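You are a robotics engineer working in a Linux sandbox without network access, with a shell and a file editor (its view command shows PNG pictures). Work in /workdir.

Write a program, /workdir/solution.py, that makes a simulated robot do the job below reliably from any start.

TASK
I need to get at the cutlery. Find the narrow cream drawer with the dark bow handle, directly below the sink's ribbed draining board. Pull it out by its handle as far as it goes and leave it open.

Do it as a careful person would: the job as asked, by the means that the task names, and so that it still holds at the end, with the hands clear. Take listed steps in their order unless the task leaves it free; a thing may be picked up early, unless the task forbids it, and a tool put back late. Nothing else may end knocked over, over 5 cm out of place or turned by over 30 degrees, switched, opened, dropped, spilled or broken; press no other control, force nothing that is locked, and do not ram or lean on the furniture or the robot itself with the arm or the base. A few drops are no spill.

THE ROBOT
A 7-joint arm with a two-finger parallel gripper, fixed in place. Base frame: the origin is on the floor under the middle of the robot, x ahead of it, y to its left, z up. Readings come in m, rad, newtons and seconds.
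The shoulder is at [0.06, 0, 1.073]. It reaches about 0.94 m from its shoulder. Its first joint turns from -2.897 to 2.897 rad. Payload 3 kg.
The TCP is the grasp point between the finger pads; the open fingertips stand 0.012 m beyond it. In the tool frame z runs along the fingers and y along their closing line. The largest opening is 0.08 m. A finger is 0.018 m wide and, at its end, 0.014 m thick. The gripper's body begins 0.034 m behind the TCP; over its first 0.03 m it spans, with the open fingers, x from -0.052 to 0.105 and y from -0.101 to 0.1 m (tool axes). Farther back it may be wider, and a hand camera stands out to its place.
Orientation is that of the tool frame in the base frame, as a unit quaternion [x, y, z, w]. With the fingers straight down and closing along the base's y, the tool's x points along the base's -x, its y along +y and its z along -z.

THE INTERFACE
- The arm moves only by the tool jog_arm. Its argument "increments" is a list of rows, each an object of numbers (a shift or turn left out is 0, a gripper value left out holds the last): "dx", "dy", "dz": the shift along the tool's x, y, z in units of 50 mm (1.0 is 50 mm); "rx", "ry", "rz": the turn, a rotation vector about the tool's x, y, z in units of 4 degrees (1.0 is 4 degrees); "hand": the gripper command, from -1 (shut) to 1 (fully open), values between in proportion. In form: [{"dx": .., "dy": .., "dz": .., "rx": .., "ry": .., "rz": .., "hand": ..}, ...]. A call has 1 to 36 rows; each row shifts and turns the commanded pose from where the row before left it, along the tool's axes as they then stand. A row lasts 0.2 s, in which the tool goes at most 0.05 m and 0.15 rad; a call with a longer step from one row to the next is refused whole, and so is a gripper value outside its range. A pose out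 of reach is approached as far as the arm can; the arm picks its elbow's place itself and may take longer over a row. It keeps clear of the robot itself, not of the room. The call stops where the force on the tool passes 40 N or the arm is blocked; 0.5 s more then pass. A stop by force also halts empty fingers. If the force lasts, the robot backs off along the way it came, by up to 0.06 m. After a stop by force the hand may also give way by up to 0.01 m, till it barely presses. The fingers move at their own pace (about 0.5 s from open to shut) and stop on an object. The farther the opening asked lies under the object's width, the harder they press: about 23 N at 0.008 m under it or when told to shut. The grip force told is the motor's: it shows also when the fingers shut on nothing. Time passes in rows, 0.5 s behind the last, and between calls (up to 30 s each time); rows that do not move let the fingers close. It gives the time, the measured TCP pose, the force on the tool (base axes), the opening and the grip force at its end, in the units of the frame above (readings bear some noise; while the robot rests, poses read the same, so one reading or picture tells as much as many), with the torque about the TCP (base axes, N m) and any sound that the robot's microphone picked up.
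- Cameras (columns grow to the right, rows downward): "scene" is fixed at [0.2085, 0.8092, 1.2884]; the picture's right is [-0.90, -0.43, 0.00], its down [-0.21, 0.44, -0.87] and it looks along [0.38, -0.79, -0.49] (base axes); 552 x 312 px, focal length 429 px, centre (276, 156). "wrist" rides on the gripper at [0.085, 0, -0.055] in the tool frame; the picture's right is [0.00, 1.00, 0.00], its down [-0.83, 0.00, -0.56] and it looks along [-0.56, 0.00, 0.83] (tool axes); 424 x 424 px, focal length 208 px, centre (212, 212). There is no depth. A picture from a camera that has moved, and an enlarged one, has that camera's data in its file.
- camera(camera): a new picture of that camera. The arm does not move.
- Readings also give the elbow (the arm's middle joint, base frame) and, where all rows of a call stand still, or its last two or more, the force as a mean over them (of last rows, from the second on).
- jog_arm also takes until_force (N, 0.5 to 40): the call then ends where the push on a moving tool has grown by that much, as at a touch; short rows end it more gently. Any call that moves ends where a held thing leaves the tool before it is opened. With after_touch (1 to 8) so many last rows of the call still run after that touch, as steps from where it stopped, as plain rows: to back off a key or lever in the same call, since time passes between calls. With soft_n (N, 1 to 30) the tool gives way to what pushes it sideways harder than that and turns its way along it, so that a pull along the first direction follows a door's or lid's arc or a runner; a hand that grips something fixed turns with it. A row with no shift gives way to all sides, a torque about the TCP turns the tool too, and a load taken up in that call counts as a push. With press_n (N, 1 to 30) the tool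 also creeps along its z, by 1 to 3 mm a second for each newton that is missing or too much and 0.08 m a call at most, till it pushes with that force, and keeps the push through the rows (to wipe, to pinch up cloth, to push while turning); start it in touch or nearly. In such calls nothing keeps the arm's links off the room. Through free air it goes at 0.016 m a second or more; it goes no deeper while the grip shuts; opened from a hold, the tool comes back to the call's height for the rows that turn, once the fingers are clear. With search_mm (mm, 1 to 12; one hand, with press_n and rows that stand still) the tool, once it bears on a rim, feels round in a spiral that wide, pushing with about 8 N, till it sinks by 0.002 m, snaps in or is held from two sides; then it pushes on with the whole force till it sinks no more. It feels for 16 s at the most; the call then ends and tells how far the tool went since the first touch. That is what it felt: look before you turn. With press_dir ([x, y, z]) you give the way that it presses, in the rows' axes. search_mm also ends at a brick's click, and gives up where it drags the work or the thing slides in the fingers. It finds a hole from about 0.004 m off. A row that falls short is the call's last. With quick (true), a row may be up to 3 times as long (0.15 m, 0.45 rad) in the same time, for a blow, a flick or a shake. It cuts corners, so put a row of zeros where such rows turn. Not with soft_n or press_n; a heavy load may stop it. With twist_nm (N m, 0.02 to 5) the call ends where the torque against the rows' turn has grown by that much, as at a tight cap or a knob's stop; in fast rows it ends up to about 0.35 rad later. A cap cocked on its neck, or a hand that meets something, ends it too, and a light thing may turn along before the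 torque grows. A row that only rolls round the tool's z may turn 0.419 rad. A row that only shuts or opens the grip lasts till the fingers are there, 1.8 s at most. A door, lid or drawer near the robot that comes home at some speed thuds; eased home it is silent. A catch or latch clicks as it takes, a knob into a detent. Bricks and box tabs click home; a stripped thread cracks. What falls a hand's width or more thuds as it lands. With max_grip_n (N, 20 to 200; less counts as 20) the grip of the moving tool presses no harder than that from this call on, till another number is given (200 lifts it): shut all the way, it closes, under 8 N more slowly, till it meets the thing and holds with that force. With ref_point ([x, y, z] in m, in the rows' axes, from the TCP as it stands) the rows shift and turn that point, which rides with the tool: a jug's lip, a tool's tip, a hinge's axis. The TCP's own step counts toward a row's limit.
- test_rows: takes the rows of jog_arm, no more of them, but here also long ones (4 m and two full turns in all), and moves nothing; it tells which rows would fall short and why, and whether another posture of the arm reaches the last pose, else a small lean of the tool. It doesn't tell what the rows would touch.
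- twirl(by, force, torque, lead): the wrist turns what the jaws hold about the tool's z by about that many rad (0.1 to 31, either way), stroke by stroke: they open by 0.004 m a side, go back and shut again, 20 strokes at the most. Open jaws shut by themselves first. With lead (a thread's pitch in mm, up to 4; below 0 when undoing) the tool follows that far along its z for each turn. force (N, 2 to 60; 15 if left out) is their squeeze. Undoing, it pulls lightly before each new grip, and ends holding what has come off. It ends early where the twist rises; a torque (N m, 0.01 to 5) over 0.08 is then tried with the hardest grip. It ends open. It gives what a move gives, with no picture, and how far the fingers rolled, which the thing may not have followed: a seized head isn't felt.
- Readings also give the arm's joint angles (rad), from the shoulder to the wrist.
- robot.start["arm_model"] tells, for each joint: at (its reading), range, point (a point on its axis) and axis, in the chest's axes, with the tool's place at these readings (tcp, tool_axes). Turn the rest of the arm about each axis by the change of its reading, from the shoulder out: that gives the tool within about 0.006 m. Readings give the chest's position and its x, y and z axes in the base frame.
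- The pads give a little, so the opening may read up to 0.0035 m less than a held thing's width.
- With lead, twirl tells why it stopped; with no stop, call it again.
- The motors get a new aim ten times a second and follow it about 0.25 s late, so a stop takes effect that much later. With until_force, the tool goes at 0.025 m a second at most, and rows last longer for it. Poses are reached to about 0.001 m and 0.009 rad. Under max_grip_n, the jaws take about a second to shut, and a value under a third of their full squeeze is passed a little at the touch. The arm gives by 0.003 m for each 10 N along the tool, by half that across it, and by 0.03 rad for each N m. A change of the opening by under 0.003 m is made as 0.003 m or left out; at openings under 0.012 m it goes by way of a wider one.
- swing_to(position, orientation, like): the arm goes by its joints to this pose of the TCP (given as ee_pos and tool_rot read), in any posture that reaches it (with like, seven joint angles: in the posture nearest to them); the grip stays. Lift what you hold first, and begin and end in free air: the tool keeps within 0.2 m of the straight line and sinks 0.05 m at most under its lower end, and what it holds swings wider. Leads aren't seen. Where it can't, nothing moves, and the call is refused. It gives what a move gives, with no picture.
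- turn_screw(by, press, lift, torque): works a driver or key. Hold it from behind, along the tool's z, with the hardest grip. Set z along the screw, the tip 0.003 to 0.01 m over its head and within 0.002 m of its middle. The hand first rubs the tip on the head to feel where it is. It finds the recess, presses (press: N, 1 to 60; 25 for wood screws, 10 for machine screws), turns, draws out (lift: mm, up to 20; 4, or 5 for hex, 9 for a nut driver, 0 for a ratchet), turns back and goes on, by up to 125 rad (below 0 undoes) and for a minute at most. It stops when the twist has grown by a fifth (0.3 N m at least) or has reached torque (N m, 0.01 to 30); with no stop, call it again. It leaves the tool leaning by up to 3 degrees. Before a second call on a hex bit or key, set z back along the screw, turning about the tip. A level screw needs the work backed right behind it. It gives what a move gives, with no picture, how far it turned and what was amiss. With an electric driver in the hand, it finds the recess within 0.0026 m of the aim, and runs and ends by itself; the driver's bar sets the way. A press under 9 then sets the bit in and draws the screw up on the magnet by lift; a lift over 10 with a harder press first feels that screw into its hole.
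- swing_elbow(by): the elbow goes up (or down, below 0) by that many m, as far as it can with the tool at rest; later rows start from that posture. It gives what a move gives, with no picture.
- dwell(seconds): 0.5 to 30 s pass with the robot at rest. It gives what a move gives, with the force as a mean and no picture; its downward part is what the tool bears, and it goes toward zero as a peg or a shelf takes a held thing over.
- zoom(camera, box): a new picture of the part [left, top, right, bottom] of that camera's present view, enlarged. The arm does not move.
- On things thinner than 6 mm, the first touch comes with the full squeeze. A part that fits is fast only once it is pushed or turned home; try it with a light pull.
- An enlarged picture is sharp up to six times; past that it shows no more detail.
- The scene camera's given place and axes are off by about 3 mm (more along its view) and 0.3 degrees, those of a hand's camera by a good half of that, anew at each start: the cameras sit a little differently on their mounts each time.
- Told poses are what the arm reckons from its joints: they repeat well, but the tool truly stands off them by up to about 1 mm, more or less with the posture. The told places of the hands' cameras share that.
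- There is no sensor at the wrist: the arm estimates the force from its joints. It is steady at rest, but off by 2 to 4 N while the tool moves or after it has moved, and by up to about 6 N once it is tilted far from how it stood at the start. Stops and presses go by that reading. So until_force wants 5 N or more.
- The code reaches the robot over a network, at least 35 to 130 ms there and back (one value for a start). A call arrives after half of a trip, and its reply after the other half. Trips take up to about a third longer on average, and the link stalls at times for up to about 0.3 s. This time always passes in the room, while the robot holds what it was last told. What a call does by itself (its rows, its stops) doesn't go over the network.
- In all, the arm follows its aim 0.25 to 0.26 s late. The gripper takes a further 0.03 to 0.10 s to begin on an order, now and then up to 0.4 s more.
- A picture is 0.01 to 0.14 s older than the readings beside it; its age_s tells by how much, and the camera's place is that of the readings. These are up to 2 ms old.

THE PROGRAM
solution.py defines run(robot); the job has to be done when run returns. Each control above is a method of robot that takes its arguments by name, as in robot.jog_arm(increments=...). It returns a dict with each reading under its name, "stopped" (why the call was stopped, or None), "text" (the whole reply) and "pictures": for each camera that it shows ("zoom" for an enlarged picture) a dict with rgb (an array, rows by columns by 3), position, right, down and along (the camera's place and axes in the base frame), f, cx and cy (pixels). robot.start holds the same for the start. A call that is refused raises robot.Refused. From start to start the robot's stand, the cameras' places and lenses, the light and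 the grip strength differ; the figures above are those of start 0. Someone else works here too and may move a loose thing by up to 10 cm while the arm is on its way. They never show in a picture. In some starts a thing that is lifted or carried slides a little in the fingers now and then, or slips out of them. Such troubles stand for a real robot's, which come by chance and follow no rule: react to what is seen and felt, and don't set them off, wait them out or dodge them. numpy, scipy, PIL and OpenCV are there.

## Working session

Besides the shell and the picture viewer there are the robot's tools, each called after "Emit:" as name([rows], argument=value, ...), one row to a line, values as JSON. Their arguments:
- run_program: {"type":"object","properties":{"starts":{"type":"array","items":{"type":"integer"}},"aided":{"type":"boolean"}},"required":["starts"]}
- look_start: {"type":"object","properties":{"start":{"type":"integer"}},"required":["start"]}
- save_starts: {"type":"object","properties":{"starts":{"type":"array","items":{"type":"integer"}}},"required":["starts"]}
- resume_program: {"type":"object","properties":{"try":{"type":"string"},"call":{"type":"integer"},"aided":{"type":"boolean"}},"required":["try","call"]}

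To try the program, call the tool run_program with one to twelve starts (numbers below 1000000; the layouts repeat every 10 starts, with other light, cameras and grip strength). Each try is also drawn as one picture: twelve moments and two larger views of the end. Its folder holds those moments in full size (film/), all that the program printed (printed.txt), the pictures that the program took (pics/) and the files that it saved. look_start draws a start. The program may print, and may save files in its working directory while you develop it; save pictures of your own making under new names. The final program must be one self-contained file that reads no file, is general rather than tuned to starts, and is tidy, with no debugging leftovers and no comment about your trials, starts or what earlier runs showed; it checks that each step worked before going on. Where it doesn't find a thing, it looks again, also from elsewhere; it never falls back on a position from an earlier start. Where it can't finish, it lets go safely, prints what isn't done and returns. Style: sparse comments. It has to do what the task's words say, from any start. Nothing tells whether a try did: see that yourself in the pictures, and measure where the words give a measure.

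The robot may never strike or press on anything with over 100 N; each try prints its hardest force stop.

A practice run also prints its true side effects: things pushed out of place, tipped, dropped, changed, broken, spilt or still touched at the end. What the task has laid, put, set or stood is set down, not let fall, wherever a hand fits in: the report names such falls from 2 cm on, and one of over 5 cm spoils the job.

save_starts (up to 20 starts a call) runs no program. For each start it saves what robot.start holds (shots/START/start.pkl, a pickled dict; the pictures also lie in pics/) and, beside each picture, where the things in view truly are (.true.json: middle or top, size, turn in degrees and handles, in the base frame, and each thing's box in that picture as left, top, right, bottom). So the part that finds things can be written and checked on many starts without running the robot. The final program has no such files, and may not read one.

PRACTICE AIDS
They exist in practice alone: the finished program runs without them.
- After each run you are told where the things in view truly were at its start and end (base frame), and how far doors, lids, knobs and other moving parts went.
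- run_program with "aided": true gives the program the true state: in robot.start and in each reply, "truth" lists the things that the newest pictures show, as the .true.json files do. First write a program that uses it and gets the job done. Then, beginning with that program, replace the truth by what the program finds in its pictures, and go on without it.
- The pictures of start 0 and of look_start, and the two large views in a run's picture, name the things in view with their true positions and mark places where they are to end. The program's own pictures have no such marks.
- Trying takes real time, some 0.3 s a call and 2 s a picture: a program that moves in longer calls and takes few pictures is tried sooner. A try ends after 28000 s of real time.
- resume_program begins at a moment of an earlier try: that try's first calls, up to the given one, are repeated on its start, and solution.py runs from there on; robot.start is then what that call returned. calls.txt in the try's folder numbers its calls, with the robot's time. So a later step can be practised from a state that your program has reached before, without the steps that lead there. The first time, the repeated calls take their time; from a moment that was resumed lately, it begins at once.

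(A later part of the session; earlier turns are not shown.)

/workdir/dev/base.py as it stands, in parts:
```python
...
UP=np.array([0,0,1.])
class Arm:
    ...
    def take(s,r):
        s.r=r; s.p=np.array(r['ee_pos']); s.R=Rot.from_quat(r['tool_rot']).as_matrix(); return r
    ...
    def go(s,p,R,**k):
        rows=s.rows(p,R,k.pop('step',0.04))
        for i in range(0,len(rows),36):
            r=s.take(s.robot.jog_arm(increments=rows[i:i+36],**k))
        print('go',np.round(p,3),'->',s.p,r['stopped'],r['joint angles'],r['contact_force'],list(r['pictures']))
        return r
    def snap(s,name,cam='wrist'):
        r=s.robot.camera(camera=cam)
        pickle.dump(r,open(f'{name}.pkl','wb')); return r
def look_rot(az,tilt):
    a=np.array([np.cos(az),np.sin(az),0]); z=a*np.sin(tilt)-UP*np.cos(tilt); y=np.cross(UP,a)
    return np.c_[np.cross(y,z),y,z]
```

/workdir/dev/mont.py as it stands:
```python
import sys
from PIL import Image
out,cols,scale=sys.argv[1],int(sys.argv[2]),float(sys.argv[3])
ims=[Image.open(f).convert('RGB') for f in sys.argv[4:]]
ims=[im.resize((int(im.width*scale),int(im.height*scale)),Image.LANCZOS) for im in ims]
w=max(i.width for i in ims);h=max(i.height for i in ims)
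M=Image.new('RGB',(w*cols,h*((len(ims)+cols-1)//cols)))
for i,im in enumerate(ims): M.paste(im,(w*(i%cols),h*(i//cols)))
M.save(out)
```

View /workdir/m.png

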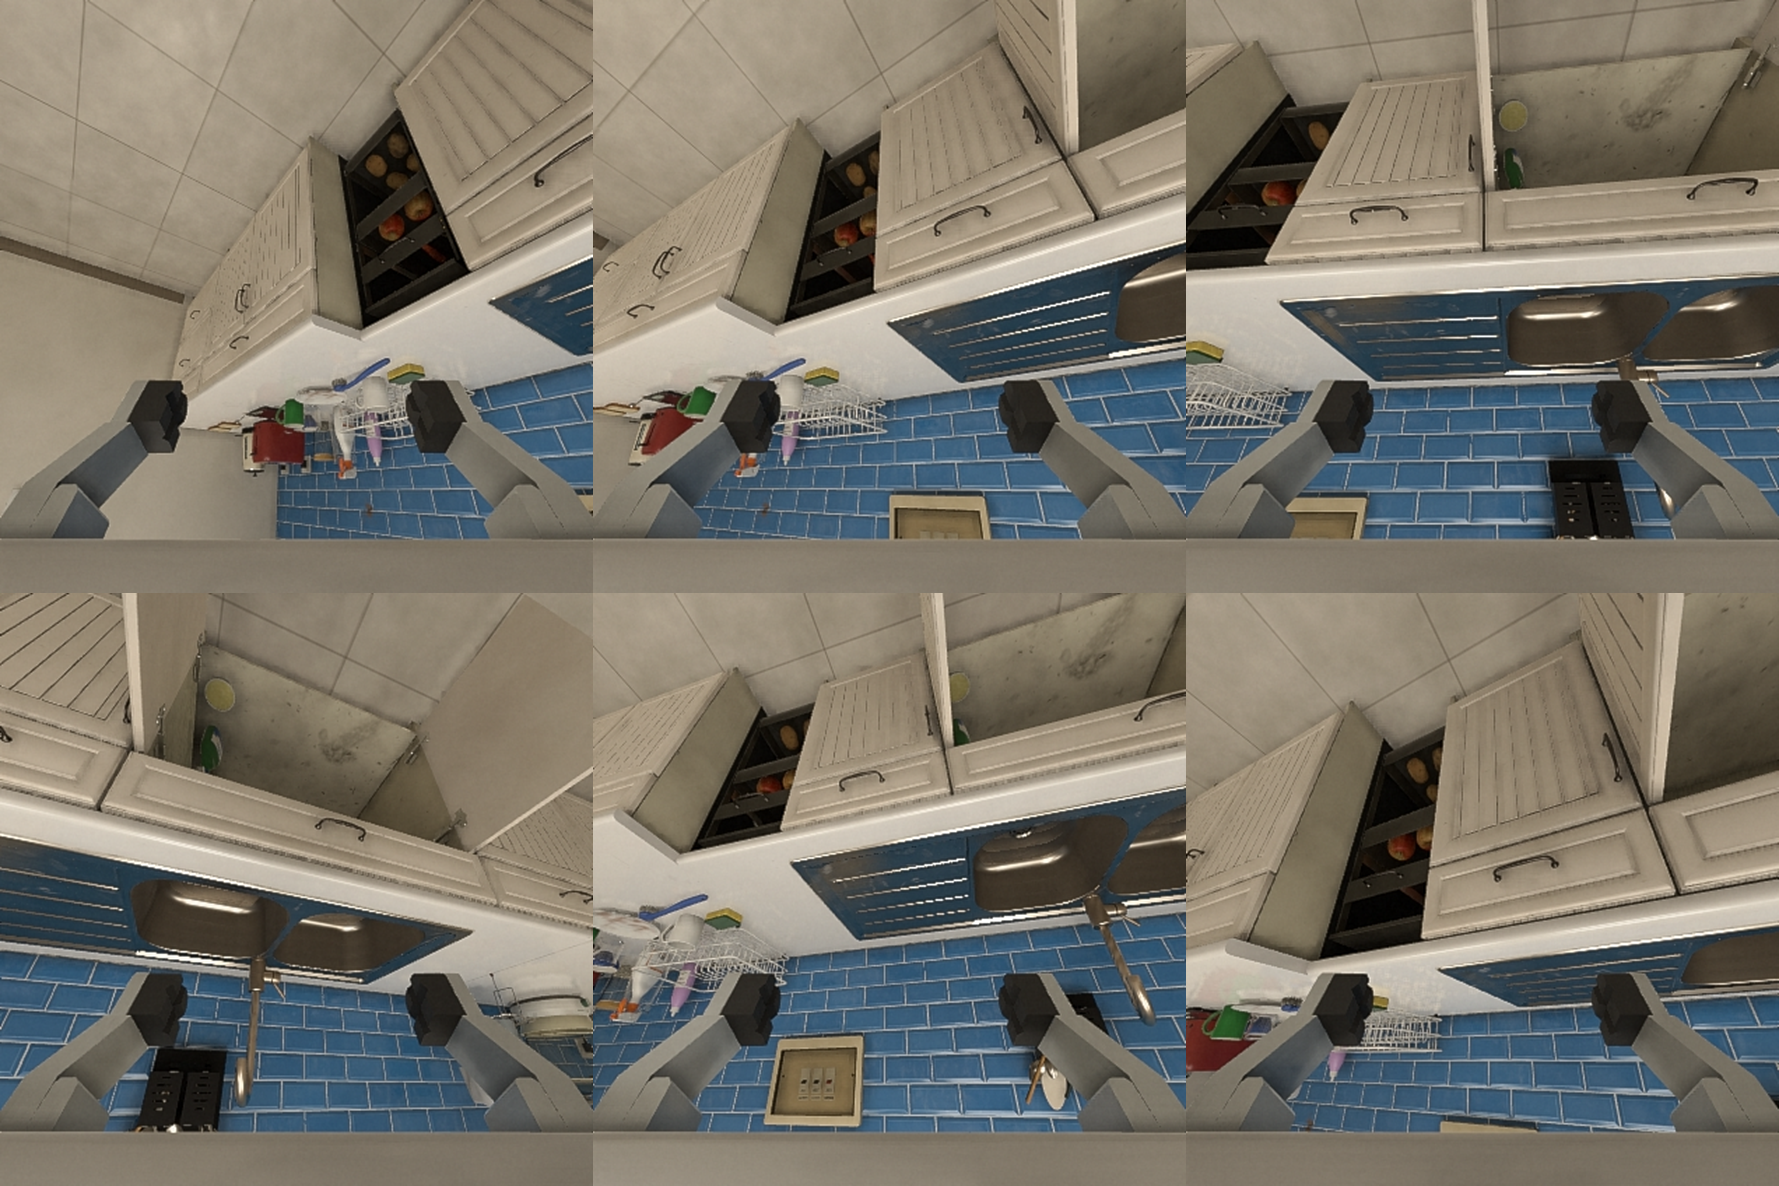

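View /workdir/runs/003_start0/film.png

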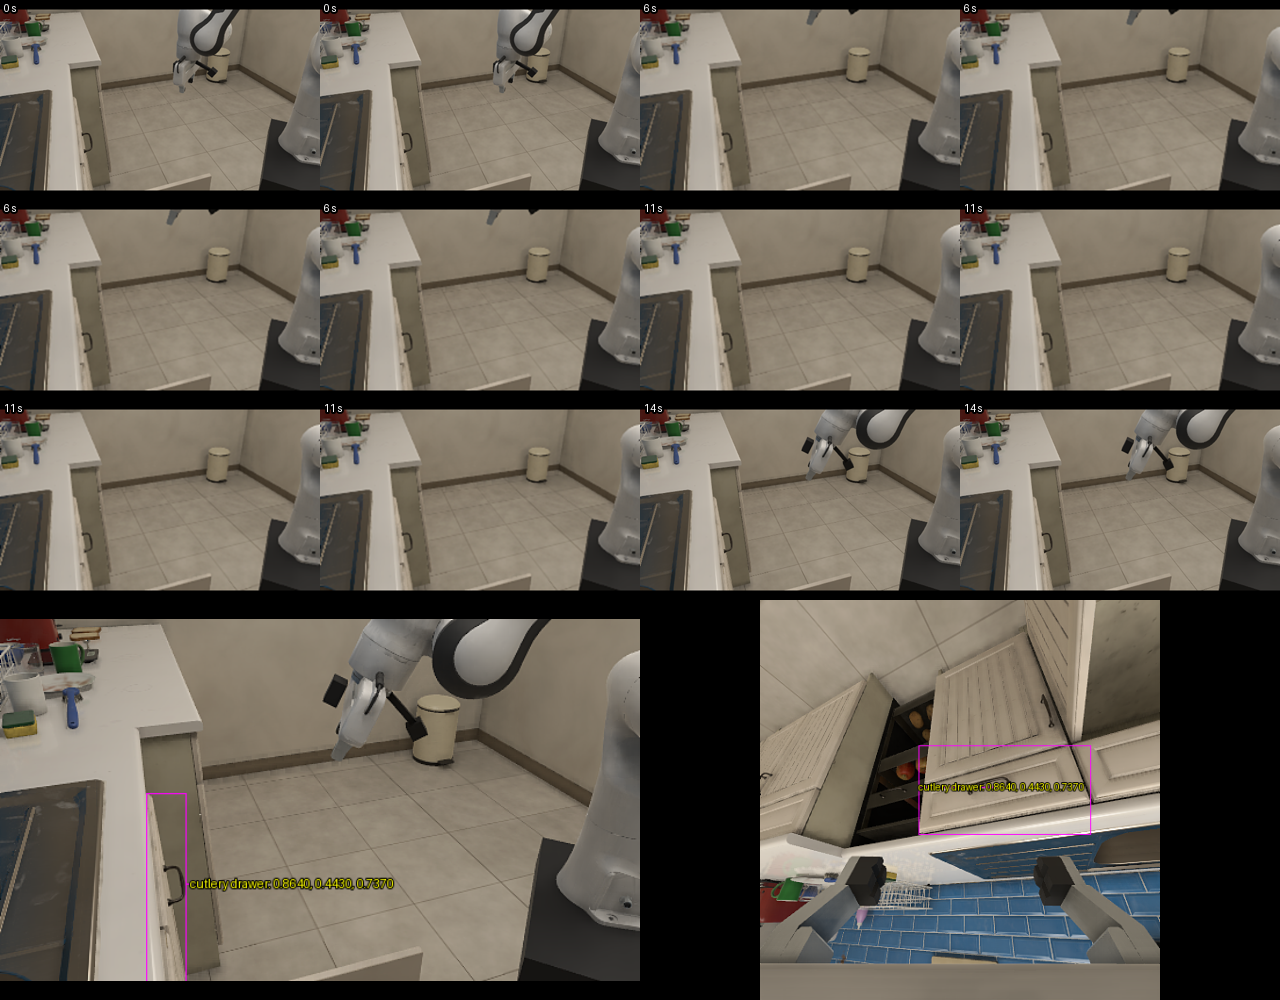

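```bash
cd /workdir; cat dev/base.py > solution.py; cat >> solution.py <<'E'
def proj(pic,P):
    d=P-pic['position']; z=d@pic['along']
    return np.array([pic['cx']+pic['f']*(d@pic['right'])/z,pic['cy']+pic['f']*(d@pic['down'])/z])
def show(r): print('   ',r['time'],r['stopped'],r['ee_pos'],r['contact_force'],r['moment'],r['grip_width'],r['gripper_force'],r['joint angles'],[t['now'] for t in r.get('truth',[])])
def run(robot):
    a=Arm(robot)
    t=[t for t in robot.start['truth'] if 'cutlery' in t['name']][0]
    H=np.array(t['handles'][0]); n=np.array(t['axis']); n/=np.linalg.norm(n)
    def zoom(name,P,half=70):
        r=a.snap(name); c=proj(r['pictures']['wrist'],P)
        z=robot.zoom(camera='wrist',box=[int(max(0,c[0]-half)),int(max(0,c[1]-half)),int(min(424,c[0]+half)),int(min(424,c[1]+half))])
        pickle.dump(z,open(name+'z.pkl','wb'))
        print(z['text'],{k:(v if k!='rgb' else v.shape) for k,v in z['pictures']['zoom'].items()})
    a.go(np.r_[a.p[:2],1.1],a.R)
    az=np.arctan2(-n[1],-n[0])
    a.go(H+0.12*n+0.27*UP,look_rot(az,np.radians(0))); zoom('top',H)
    a.go(H+0.25*n+0.33*UP,look_rot(az,np.radians(0)))
    z=-n; x=np.cross(UP,z); R=np.c_[x,np.cross(z,x),z]
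    r=a.take(robot.swing_to(position=list(H+0.22*n+0.25*UP),orientation=list(Rot.from_matrix(R).as_quat()),like=[-0.49,0.6,0.42,2.28,2.16,1.3,-1.78]))
    print(r['text'])
    a.go(H+0.2*n,R); zoom('s20',H)
    a.go(H+0.08*n,R); zoom('s08',H,110)
    a.go(H+0.02*n,R,step=0.02)
    r=a.go(H+0.0*n,R,step=0.005,until_force=8); a.snap('at')
    r=a.take(robot.jog_arm(increments=[{'hand':-1}])); print(r['text']); a.snap('shut')
    for i in range(12):
        r=a.take(robot.jog_arm(increments=[{'dz':-0.1}]*8,until_force=20,soft_n=5)); show(r)
        if r['stopped']: print(r['text']); break
    a.snap('out')
    r=a.take(robot.jog_arm(increments=[{'hand':1}])); show(r)
    a.go(a.p+0.05*n,a.R); a.snap('rel')
    a.go(a.p+0.2*UP,a.R); a.snap('up')
E
```

```text
(no output)
```

Emit:
run_program(starts=[0], aided=true)

```text
start 0: the program ran to its end; ended at 46 s after 33 calls; force stops 0; side effects: none; picture: runs/004_start0/film.png
truly, at the start (base frame, m): cutlery drawer middle [0.864, 0.443, 0.737], slid to 0.0 (shut 0.0, open 0.38)
truly, at the end (base frame, m): cutlery drawer middle [0.598, 0.176, 0.737], slid to 0.3764 (shut 0.0, open 0.38); spoon middle [0.575, 0.138, 0.715], turned 45.0 degrees; teaspoon middle [0.611, 0.102, 0.713], turned 45.0 degrees; spoon middle [0.541, 0.172, 0.715], turned 45.0 degrees; spoon middle [0.507, 0.206, 0.715], turned 45.0 degrees; teaspoon middle [0.636, 0.076, 0.713], turned 45.0 degrees; teaspoon middle [0.662, 0.051, 0.713], turned 45.0 degrees; spoon middle [0.473, 0.24, 0.715], turned 45.0 degrees
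truly, parts that move: cutlery drawer slides from 0 (shut) to 380 (open) mm: 0 at the start, 0 to 377.8 on the way, 376.4 at the end; right sink door turns from 0 (shut) to 105 (open) degrees: 89 at the start, 89 to 89 on the way, 89 at the end; narrow cupboard door turns from 0 (shut) to 105 (open) degrees: 0 at the start, 0 to 0 on the way, 0 at the end
086 23.4 [0.178, 0.923, 0.045, 2.021, 2.553, 1.382, -1.492] [0.0786, 0.0, 89.0]
    26.8 None [0.6297, 0.2141, 0.7492] [2.3, -2.7, -1.2] [-0.06, -0.17, -0.08] 0.0086 23.7 [0.143, 0.887, 0.026, 2.133, 2.513, 1.457, -1.515] [0.1188, 0.0, 89.0]
    29.0 None [0.6017, 0.1861, 0.749] [2.9, -2.2, -1.7] [-0.07, -0.13, 0.17] 0.0086 22.6 [0.108, 0.859, 0.0, 2.231, 2.466, 1.527, -1.538] [0.1584, 0.0, 89.0]
    31.2 None [0.5731, 0.1573, 0.7489] [2.9, -2.2, -1.1] [-0.16, -0.19, 0.06] 0.0086 22.7 [0.072, 0.838, -0.033, 2.32, 2.409, 1.597, -1.564] [0.1989, 89.0, 0.0]
    33.4 None [0.5452, 0.1293, 0.7488] [2.5, -1.0, -1.9] [-0.04, -0.22, 0.07] 0.0086 23.0 [0.037, 0.827, -0.073, 2.396, 2.34, 1.662, -1.59] [0.2386, 89.0]
    35.6 None [0.5168, 0.1007, 0.749] [3.2, -3.1, -2.0] [0.02, -0.27, 0.11] 0.0086 23.6 [-0.002, 0.824, -0.122, 2.461, 2.262, 1.726, -1.62] [0.2789, 89.0]
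    37.8 None [0.4885, 0.0726, 0.7489] [2.7, -3.9, -1.5] [-0.17, -0.07, 0.2] 0.0086 23.0 [-0.04, 0.829, -0.18, 2.512, 2.175, 1.785, -1.651] [0.3187]
    40.0 None [0.46, 0.0442, 0.749] [2.9, -3.4, -1.7] [-0.06, -0.06, 0.18] 0.0086 22.8 [-0.08, 0.843, -0.243, 2.548, 2.077, 1.841, -1.686] [0.3589]
    42.1 stopped in row 8: the force on the tool changed by as much as was asked; the commanded pose now lies on the row's line, as far along as the tool got [0.4423, 0.0276, 0.7489] [-2.3, -4.3, 0.5] [-0.06, -0.03, -0.15] 0.0086 22.9 [-0.108, 0.857, -0.281, 2.562, 2.011, 1.873, -1.709] [0.3778]
time: 42.1
ee_pos: [0.4423, 0.0276, 0.7489]
tool_rot: [0.27, 0.654, 0.654, 0.269]
contact_force: [-2.3, -4.3, 0.5]
moment: [-0.06, -0.03, -0.15]
grip_width: 0.0086
gripper_force: 22.9
joint angles: [-0.108, 0.857, -0.281, 2.562, 2.011, 1.873, -1.709]
elbow: [0.3469, -0.054, 1.22]
joints allow a turn about the tool's z of: [3.84, -2.443]
chest position: [-0.0002, -0.0001, 1.0729]
chest axes: [[1.0, 0.0001, 0.0003], [-0.0001, 1.0, 0.0002], [-0.0003, -0.0002, 1.0]]
stopped in row 8: the force on the tool changed by as much as was asked; the commanded pose now lies on the row's line, as far along as the tool got
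    43.4 None [0.4435, 0.0287, 0.7493] [-1.6, -1.8, -0.6] [-0.02, -0.1, -0.1] 0.0797 0.1 [-0.108, 0.857, -0.278, 2.562, 2.012, 1.873, -1.707] [0.3764]
go [ 0.408 -0.007  0.749] -> [ 0.4087 -0.0069  0.7494] None [-0.162, 0.89, -0.367, 2.578, 1.88, 1.934, -1.751] [-0.4, -2.0, -1.2] []
go [ 0.409 -0.007  0.949] -> [ 0.4077 -0.0065  0.9494] None [-0.042, -0.047, -0.602, 2.96, 1.702, 1.513, -1.354] [-0.5, -1.5, -0.3] []
```

```bash
cd /workdir; cut -c1-400 runs/004_start0/printed.txt | head -70; ls runs/004_start0/pics; python dev/mont.py m.png 4 1.0 $(ls runs/004_start0/pics/*.png | tail -11)
```

```text
go [ 0.483 -0.008  1.1  ] -> [ 0.4828 -0.0077  1.0993] None [-0.014, -0.403, -0.005, 2.416, -0.002, 1.127, -0.017] [-0.4, -0.6, -1.0] []
go [0.629 0.213 1.019] -> [0.6299 0.2118 1.02  ] None [0.197, 0.23, 0.168, 1.906, -0.042, 1.011, -0.398] [-0.2, -0.5, 0.3] []
3.03 times; it has an f, cx and cy of its own {'position': array([0.5691, 0.1513, 1.0743]), 'right': array([-0.7056,  0.7086,  0.0025]), 'down': array([0.587 , 0.5825, 0.5622]), 'along': array([ 0.3969,  0.3982, -0.827 ]), 'f': 631.5, 'cx': 212.0, 'cy': 233.2, 'age_s': 0.021, 'rgb': (424, 424, 3)}
go [0.537 0.121 1.079] -> [0.538  0.1216 1.0786] None [0.127, -0.166, 0.115, 2.238, 0.023, 1.073, -0.56] [-0.6, -0.4, 0.7] []
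time: 10.8
ee_pos: [0.5589, 0.1427, 0.9985]
tool_rot: [0.27, 0.654, 0.653, 0.27]
contact_force: [-2.1, -2.5, -0.1]
moment: [-0.1, -0.01, 0.05]
grip_width: 0.0799
gripper_force: 0.1
joint angles: [0.126, 0.014, -0.077, 2.662, 2.346, 1.23, -1.241]
elbow: [0.1471, 0.0052, 1.3882]
chest position: [0.0001, 0.0001, 1.0729]
chest axes: [[1.0, 0.0, 0.0], [0.0, 1.0, 0.0], [0.0, 0.0, 1.0]]
go [0.573 0.157 0.749] -> [0.5725 0.1567 0.7497] None [0.087, 0.841, -0.049, 2.323, 2.414, 1.614, -1.559] [-1.4, -3.0, 0.1] []
3.03 times; it has an f, cx and cy of its own {'position': array([0.4732, 0.1778, 0.7487]), 'right': array([-1.5e-03,  5.0e-04,  1.0e+00]), 'down': array([ 1.858e-01, -9.826e-01,  7.000e-04]), 'along': array([0.9826, 0.1858, 0.0014]), 'f': 631.5, 'cx': 212.0, 'cy': 393.7, 'age_s': 0.046, 'rgb': (424, 424, 3)}
go [0.657 0.241 0.749] -> [0.6571 0.2403 0.7481] None [0.188, 0.925, 0.031, 2.025, 2.557, 1.396, -1.487] [-1.2, -1.0, 0.1] []
1.93 times; it has an f, cx and cy of its own {'position': array([0.5575, 0.2619, 0.7472]), 'right': array([-4.0e-04,  1.4e-03,  1.0e+00]), 'down': array([ 0.1859, -0.9825,  0.0014]), 'along': array([9.825e-01, 1.859e-01, 2.000e-04]), 'f': 401.8, 'cx': 208.1, 'cy': 229.3, 'age_s': 0.023, 'rgb': (424, 424, 3)}
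go [0.7   0.284 0.749] -> [0.7003 0.2843 0.7491] None [0.234, 0.997, 0.059, 1.827, 2.588, 1.271, -1.447] [-1.4, -2.7, -0.8] []
go [0.714 0.298 0.749] -> [0.7139 0.2981 0.7493] None [0.248, 1.023, 0.068, 1.763, 2.609, 1.227, -1.442] [-0.7, -3.1, -0.8] []
time: 20.1
ee_pos: [0.7137, 0.298, 0.7491]
tool_rot: [0.272, 0.654, 0.652, 0.271]
contact_force: [-1.7, -5.5, -0.8]
mean force: [-1.23, -3.71, -0.87]
moment: [-0.15, -0.36, 0.26]
grip_width: 0.0086
gripper_force: 22.9
joint angles: [0.248, 1.023, 0.068, 1.763, 2.609, 1.229, -1.443]
elbow: [0.362, 0.0821, 1.168]
joints allow a turn about the tool's z of: [4.014, -2.443]
chest position: [0.0001, 0.0001, 1.0729]
chest axes: [[1.0, 0.0, 0.0], [0.0, 1.0, 0.0], [0.0, 0.0, 1.0]]
    22.4 None [0.686, 0.2703, 0.7491] [2.2, -2.2, -0.8] [-0.05, -0.22, 0.0] 0.0086 22.7 [0.213, 0.969, 0.059, 1.899, 2.585, 1.307, -1.47] [0.0394, 0.0, 89.0]
    24.6 None [0.6583, 0.2426, 0.7492] [2.9, -2.8, -0.2] [-0.17, -0.14, 0.08] 0.0086 23.4 [0.178, 0.923, 0.045, 2.021, 2.553, 1.382, -1.492] [0.0786, 0.0, 89.0]
    26.8 None [0.6297, 0.2141, 0.7492] [2.3, -2.7, -1.2] [-0.06, -0.17, -0.08] 0.0086 23.7 [0.143, 0.887, 0.026, 2.133, 2.513, 1.457, -1.515] [0.1188, 0.0, 89.0]
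    29.0 None [0.6017, 0.1861, 0.749] [2.9, -2.2, -1.7] [-0.07, -0.13, 0.17] 0.0086 22.6 [0.108, 0.859, 0.0, 2.231, 2.466, 1.527, -1.538] [0.1584, 0.0, 89.0]
    31.2 None [0.5731, 0.1573, 0.7489] [2.9, -2.2, -1.1] [-0.16, -0.19, 0.06] 0.0086 22.7 [0.072, 0.838, -0.033, 2.32, 2.409, 1.597, -1.564] [0.1989, 89.0, 0.0]
    33.4 None [0.5452, 0.1293, 0.7488] [2.5, -1.0, -1.9] [-0.04, -0.22, 0.07] 0.0086 23.0 [0.037, 0.827, -0.073, 2.396, 2.34, 1.662, -1.59] [0.2386, 89.0]
    35.6 None [0.5168, 0.1007, 0.749] [3.2, -3.1, -2.0] [0.02, -0.27, 0.11] 0.0086 23.6 [-0.002, 0.824, -0.122, 2.461, 2.262, 1.726, -1.62] [0.2789, 89.0]
    37.8 None [0.4885, 0.0726, 0.7489] [2.7, -3.9, -1.5] [-0.17, -0.07, 0.2] 0.0086 23.0 [-0.04, 0.829, -0.18, 2.512, 2.175, 1.785, -1.651] [0.3187]
    40.0 None [0.46, 0.0442, 0.749] [2.9, -3.4, -1.7] [-0.06, -0.06, 0.18] 0.0086 22.8 [-0.08, 0.843, -0.243, 2.548, 2.077, 1.841, -1.686] [0.3589]
    42.1 stopped in row 8: the force on the tool changed by as much as was asked; the commanded pose now lies on the row's line, as far along as the tool got [0.4423, 0.0276, 0.7489] [-2.3, -4.3, 0.5] [-0.06, -0.03, -0.15] 0.0086 22.9 [-0.108, 0.857, -0.281, 2.562, 2.011, 1.873, -1.709] [0.3778]
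time: 42.1
ee_pos: [0.4423, 0.0276, 0.7489]
tool_rot: [0.27, 0.654, 0.654, 0.269]
contact_force: [-2.3, -4.3, 0.5]
moment: [-0.06, -0.03, -0.15]
grip_width: 0.0086
gripper_force: 22.9
joint angles: [-0.108, 0.857, -0.281, 2.562, 2.011, 1.873, -1.709]
elbow: [0.3469, -0.054, 1.22]
joints allow a turn about the tool's z of: [3.84, -2.443]
chest position: [-0.0002, -0.0001, 1.0729]
chest axes: [[1.0, 0.0001, 0.0003], [-0.0001, 1.0, 0.0002], [-0.0003, -0.0002, 1.0]]
stopped in row 8: the force on the tool changed by as much as was asked; the commanded pose now lies on the row's line, as far along as the tool got
    43.4 None [0.4435, 0.0287, 0.7493] [-1.6, -1.8, -0.6] [-0.02, -0.1, -0.1] 0.0797 0.1 [-0.108, 0.857, -0.278, 2.562, 2.012, 1.873, -1.707] [0.3764]
go [ 0.408 -0.007  0.749] -> [ 0.4087 -0.0069  0.7494] None [-0.162, 0.89, -0.367, 2.578, 1.88, 1.934, -1.751] [-0.4, -2.0, -1.2] []
go [ 0.409 -0.007  0.949] -> [ 0.4077 -0.0065  0.9494] None [-0.042, -0.047, -0.602, 2.96, 1.702, 1.513, -1.354] [-0.5, -1.5, -0.3] []
000_scene.json
000_scene.png
000_wrist.json
000_wrist.png
003_wrist.json
003_wrist.png
004_zoom.json
004_zoom.png
010_wrist.json
010_wrist.png
011_zoom.json
011_zoom.png
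013_wrist.json
013_wrist.png
014_zoom.json
014_zoom.png
018_wrist.json
018_wrist.png
020_wrist.json
020_wrist.png
034_wrist.json
034_wrist.png
038_wrist.json
038_wrist.png
040_wrist.json
040_wrist.png
```

View /workdir/m.png

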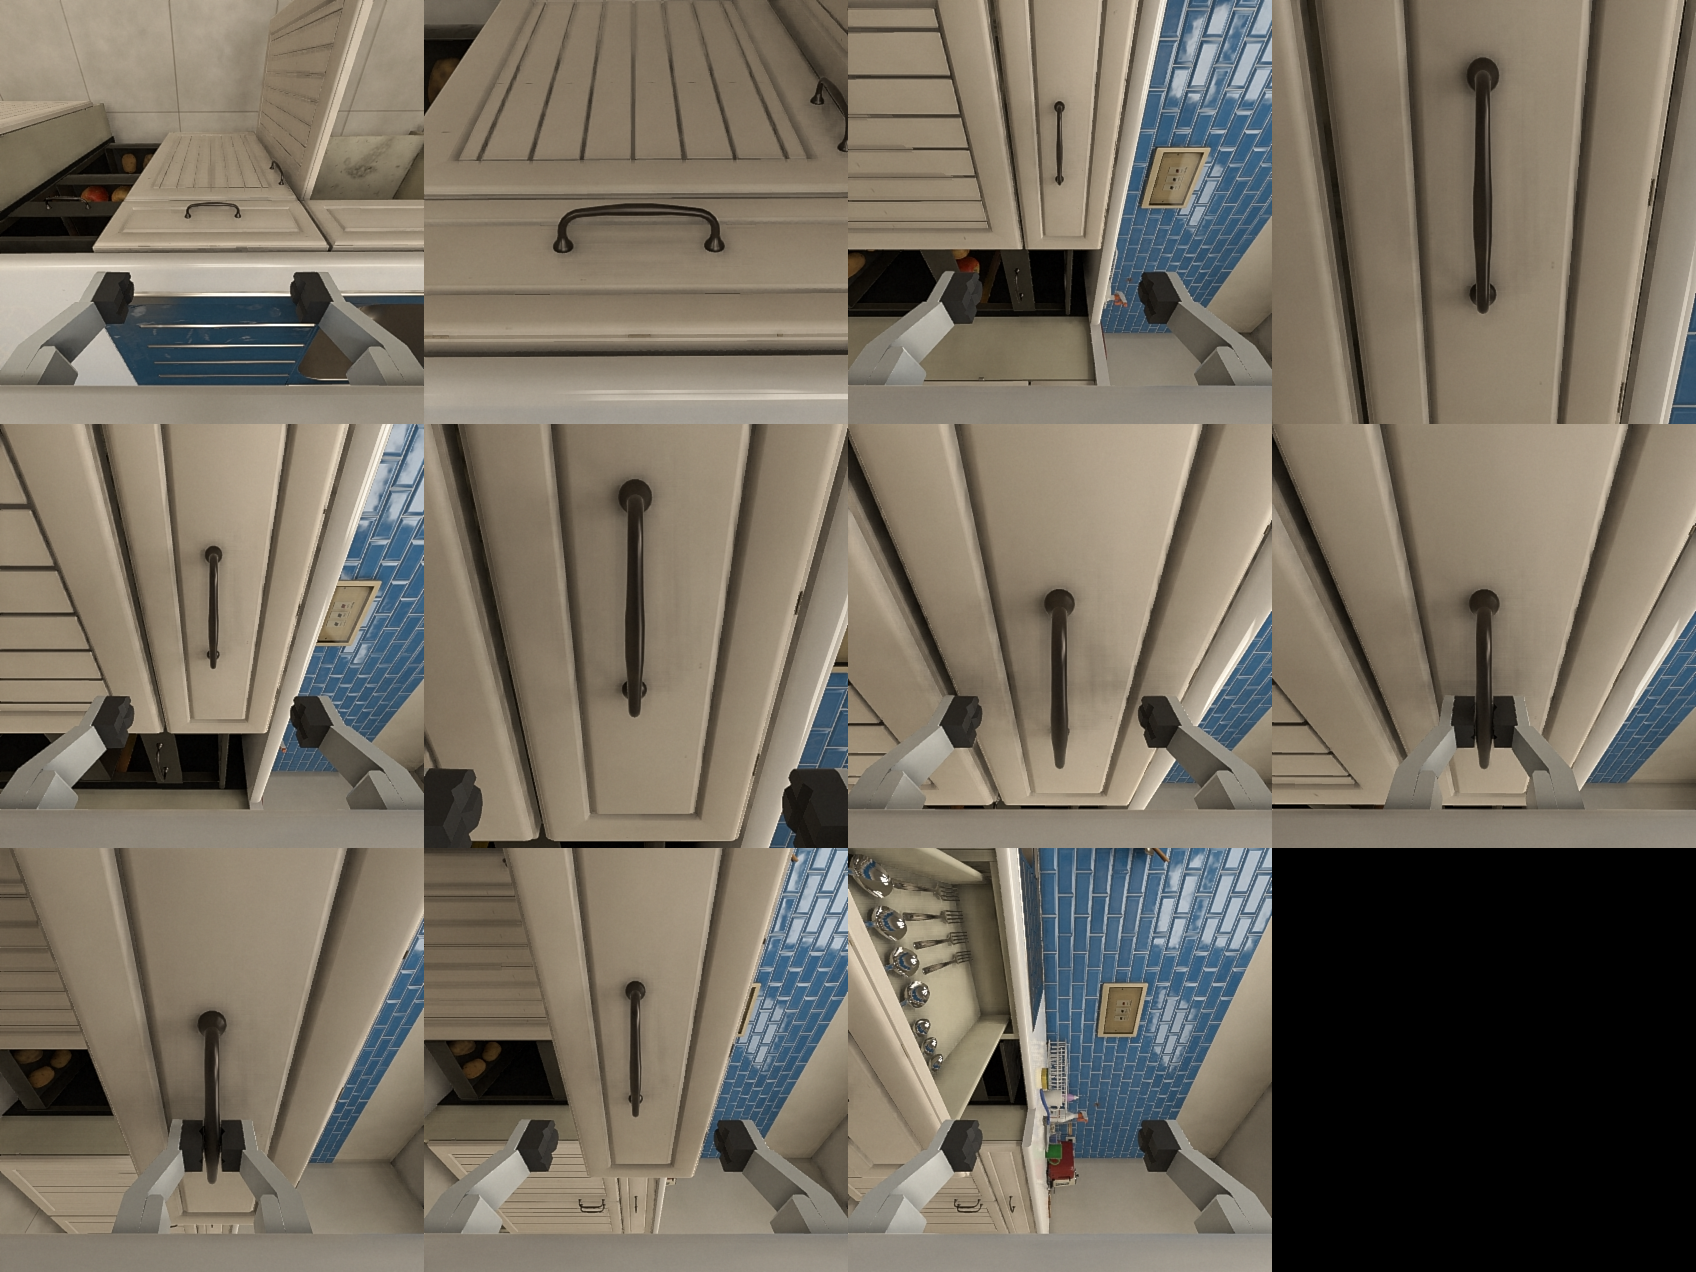

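View /workdir/runs/004_start0/film.png

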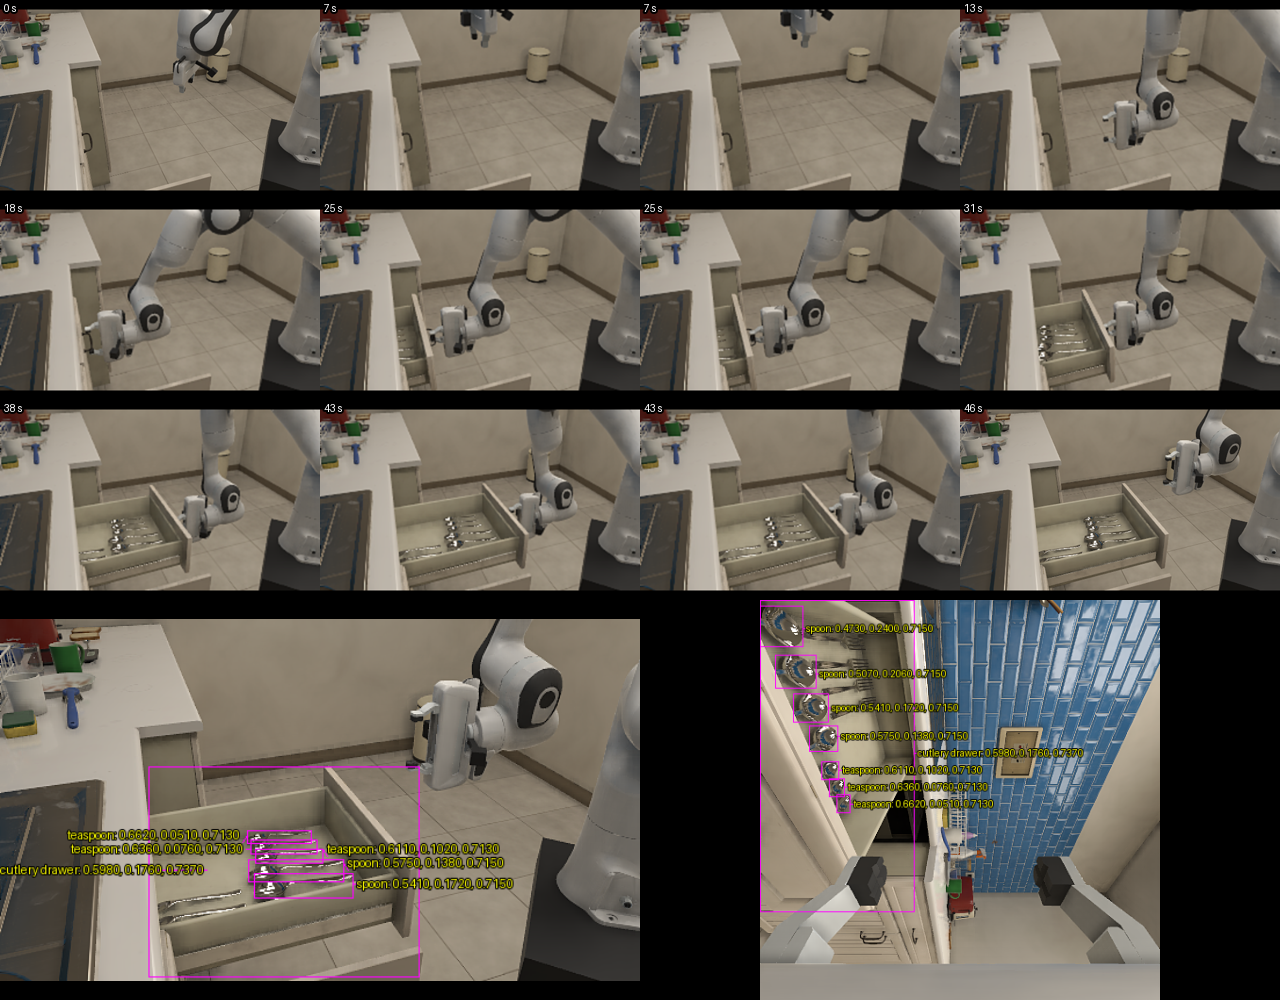

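```bash
cd /workdir; cat dev/base.py > solution.py; cat >> solution.py <<'E'
def show(r): print('   ',r['time'],r['stopped'],r['ee_pos'],r['contact_force'],r.get('mean force'),r['grip_width'],r['gripper_force'],r['joint angles'],[t['now'] for t in r.get('truth',[]) if 'cutlery' in t['name']])
def grip_rot(n,pitch=0):
    z=-n*np.cos(pitch)-UP*np.sin(pitch); x=np.cross(UP,-n); return np.c_[x,np.cross(z,x),z]
def run(robot):
    a=Arm(robot)
    t=[t for t in robot.start['truth'] if 'cutlery' in t['name']][0]
    H=np.array(t['handles'][0]); n=np.array(t['axis']); n/=np.linalg.norm(n)
    pickle.dump((H,n),open('truth.pkl','wb'))
    a.go(np.r_[a.p[:2],1.1],a.R)
    for k,az in enumerate((-15,10,35,60,85)):
        z=np.radians(az)
        a.go(np.array([.06+.45*np.cos(z),.45*np.sin(z),1.22]),look_rot(z,np.radians(18))); a.snap(f'v{k}')
    z=np.radians(35); a.go(np.array([.06+.45*np.cos(z),.45*np.sin(z),1.22]),look_rot(z,np.radians(18)))
    Ro=grip_rot(n,np.radians(40)); R=grip_rot(n)
    r=a.take(robot.swing_to(position=list(H+0.22*n+0.3*UP),orientation=list(Rot.from_matrix(R).as_quat()),like=[0.2,0.3,0,2.4,2.3,1.3,-1.5])); show(r)
    a.go(H+0.10*n+0.10*UP,grip_rot(n,np.radians(25))); a.snap('obl')
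    a.go(H+0.08*n,R); a.snap('lev')
    a.take(robot.jog_arm(increments=[{'hand':0.3}]))
    a.go(H+0.02*n,R,step=0.02)
    r=a.go(H-0.004*n,R,step=0.005,until_force=8)
    r=a.take(robot.jog_arm(increments=[{'hand':-1},{},{}],soft_n=4)); show(r); a.snap('shut')
    for i in range(4):
        r=a.take(robot.jog_arm(increments=[{'dz':-0.1}]*36,until_force=12,soft_n=5)); show(r)
        if r['stopped']: break
    for i in range(3):
        r=a.take(robot.jog_arm(increments=[{'dz':-0.02}]*2+[{}]*2)); show(r)
    a.snap('out')
    r=a.take(robot.jog_arm(increments=[{'hand':0.3}])); show(r); print(r['text'])
    P=a.p.copy()
    a.go(P+0.08*n,R); a.snap('lev2')
    a.go(P+0.10*n+0.10*UP,grip_rot(n,np.radians(25))); a.snap('obl2')
E
```

```text
(no output)
```

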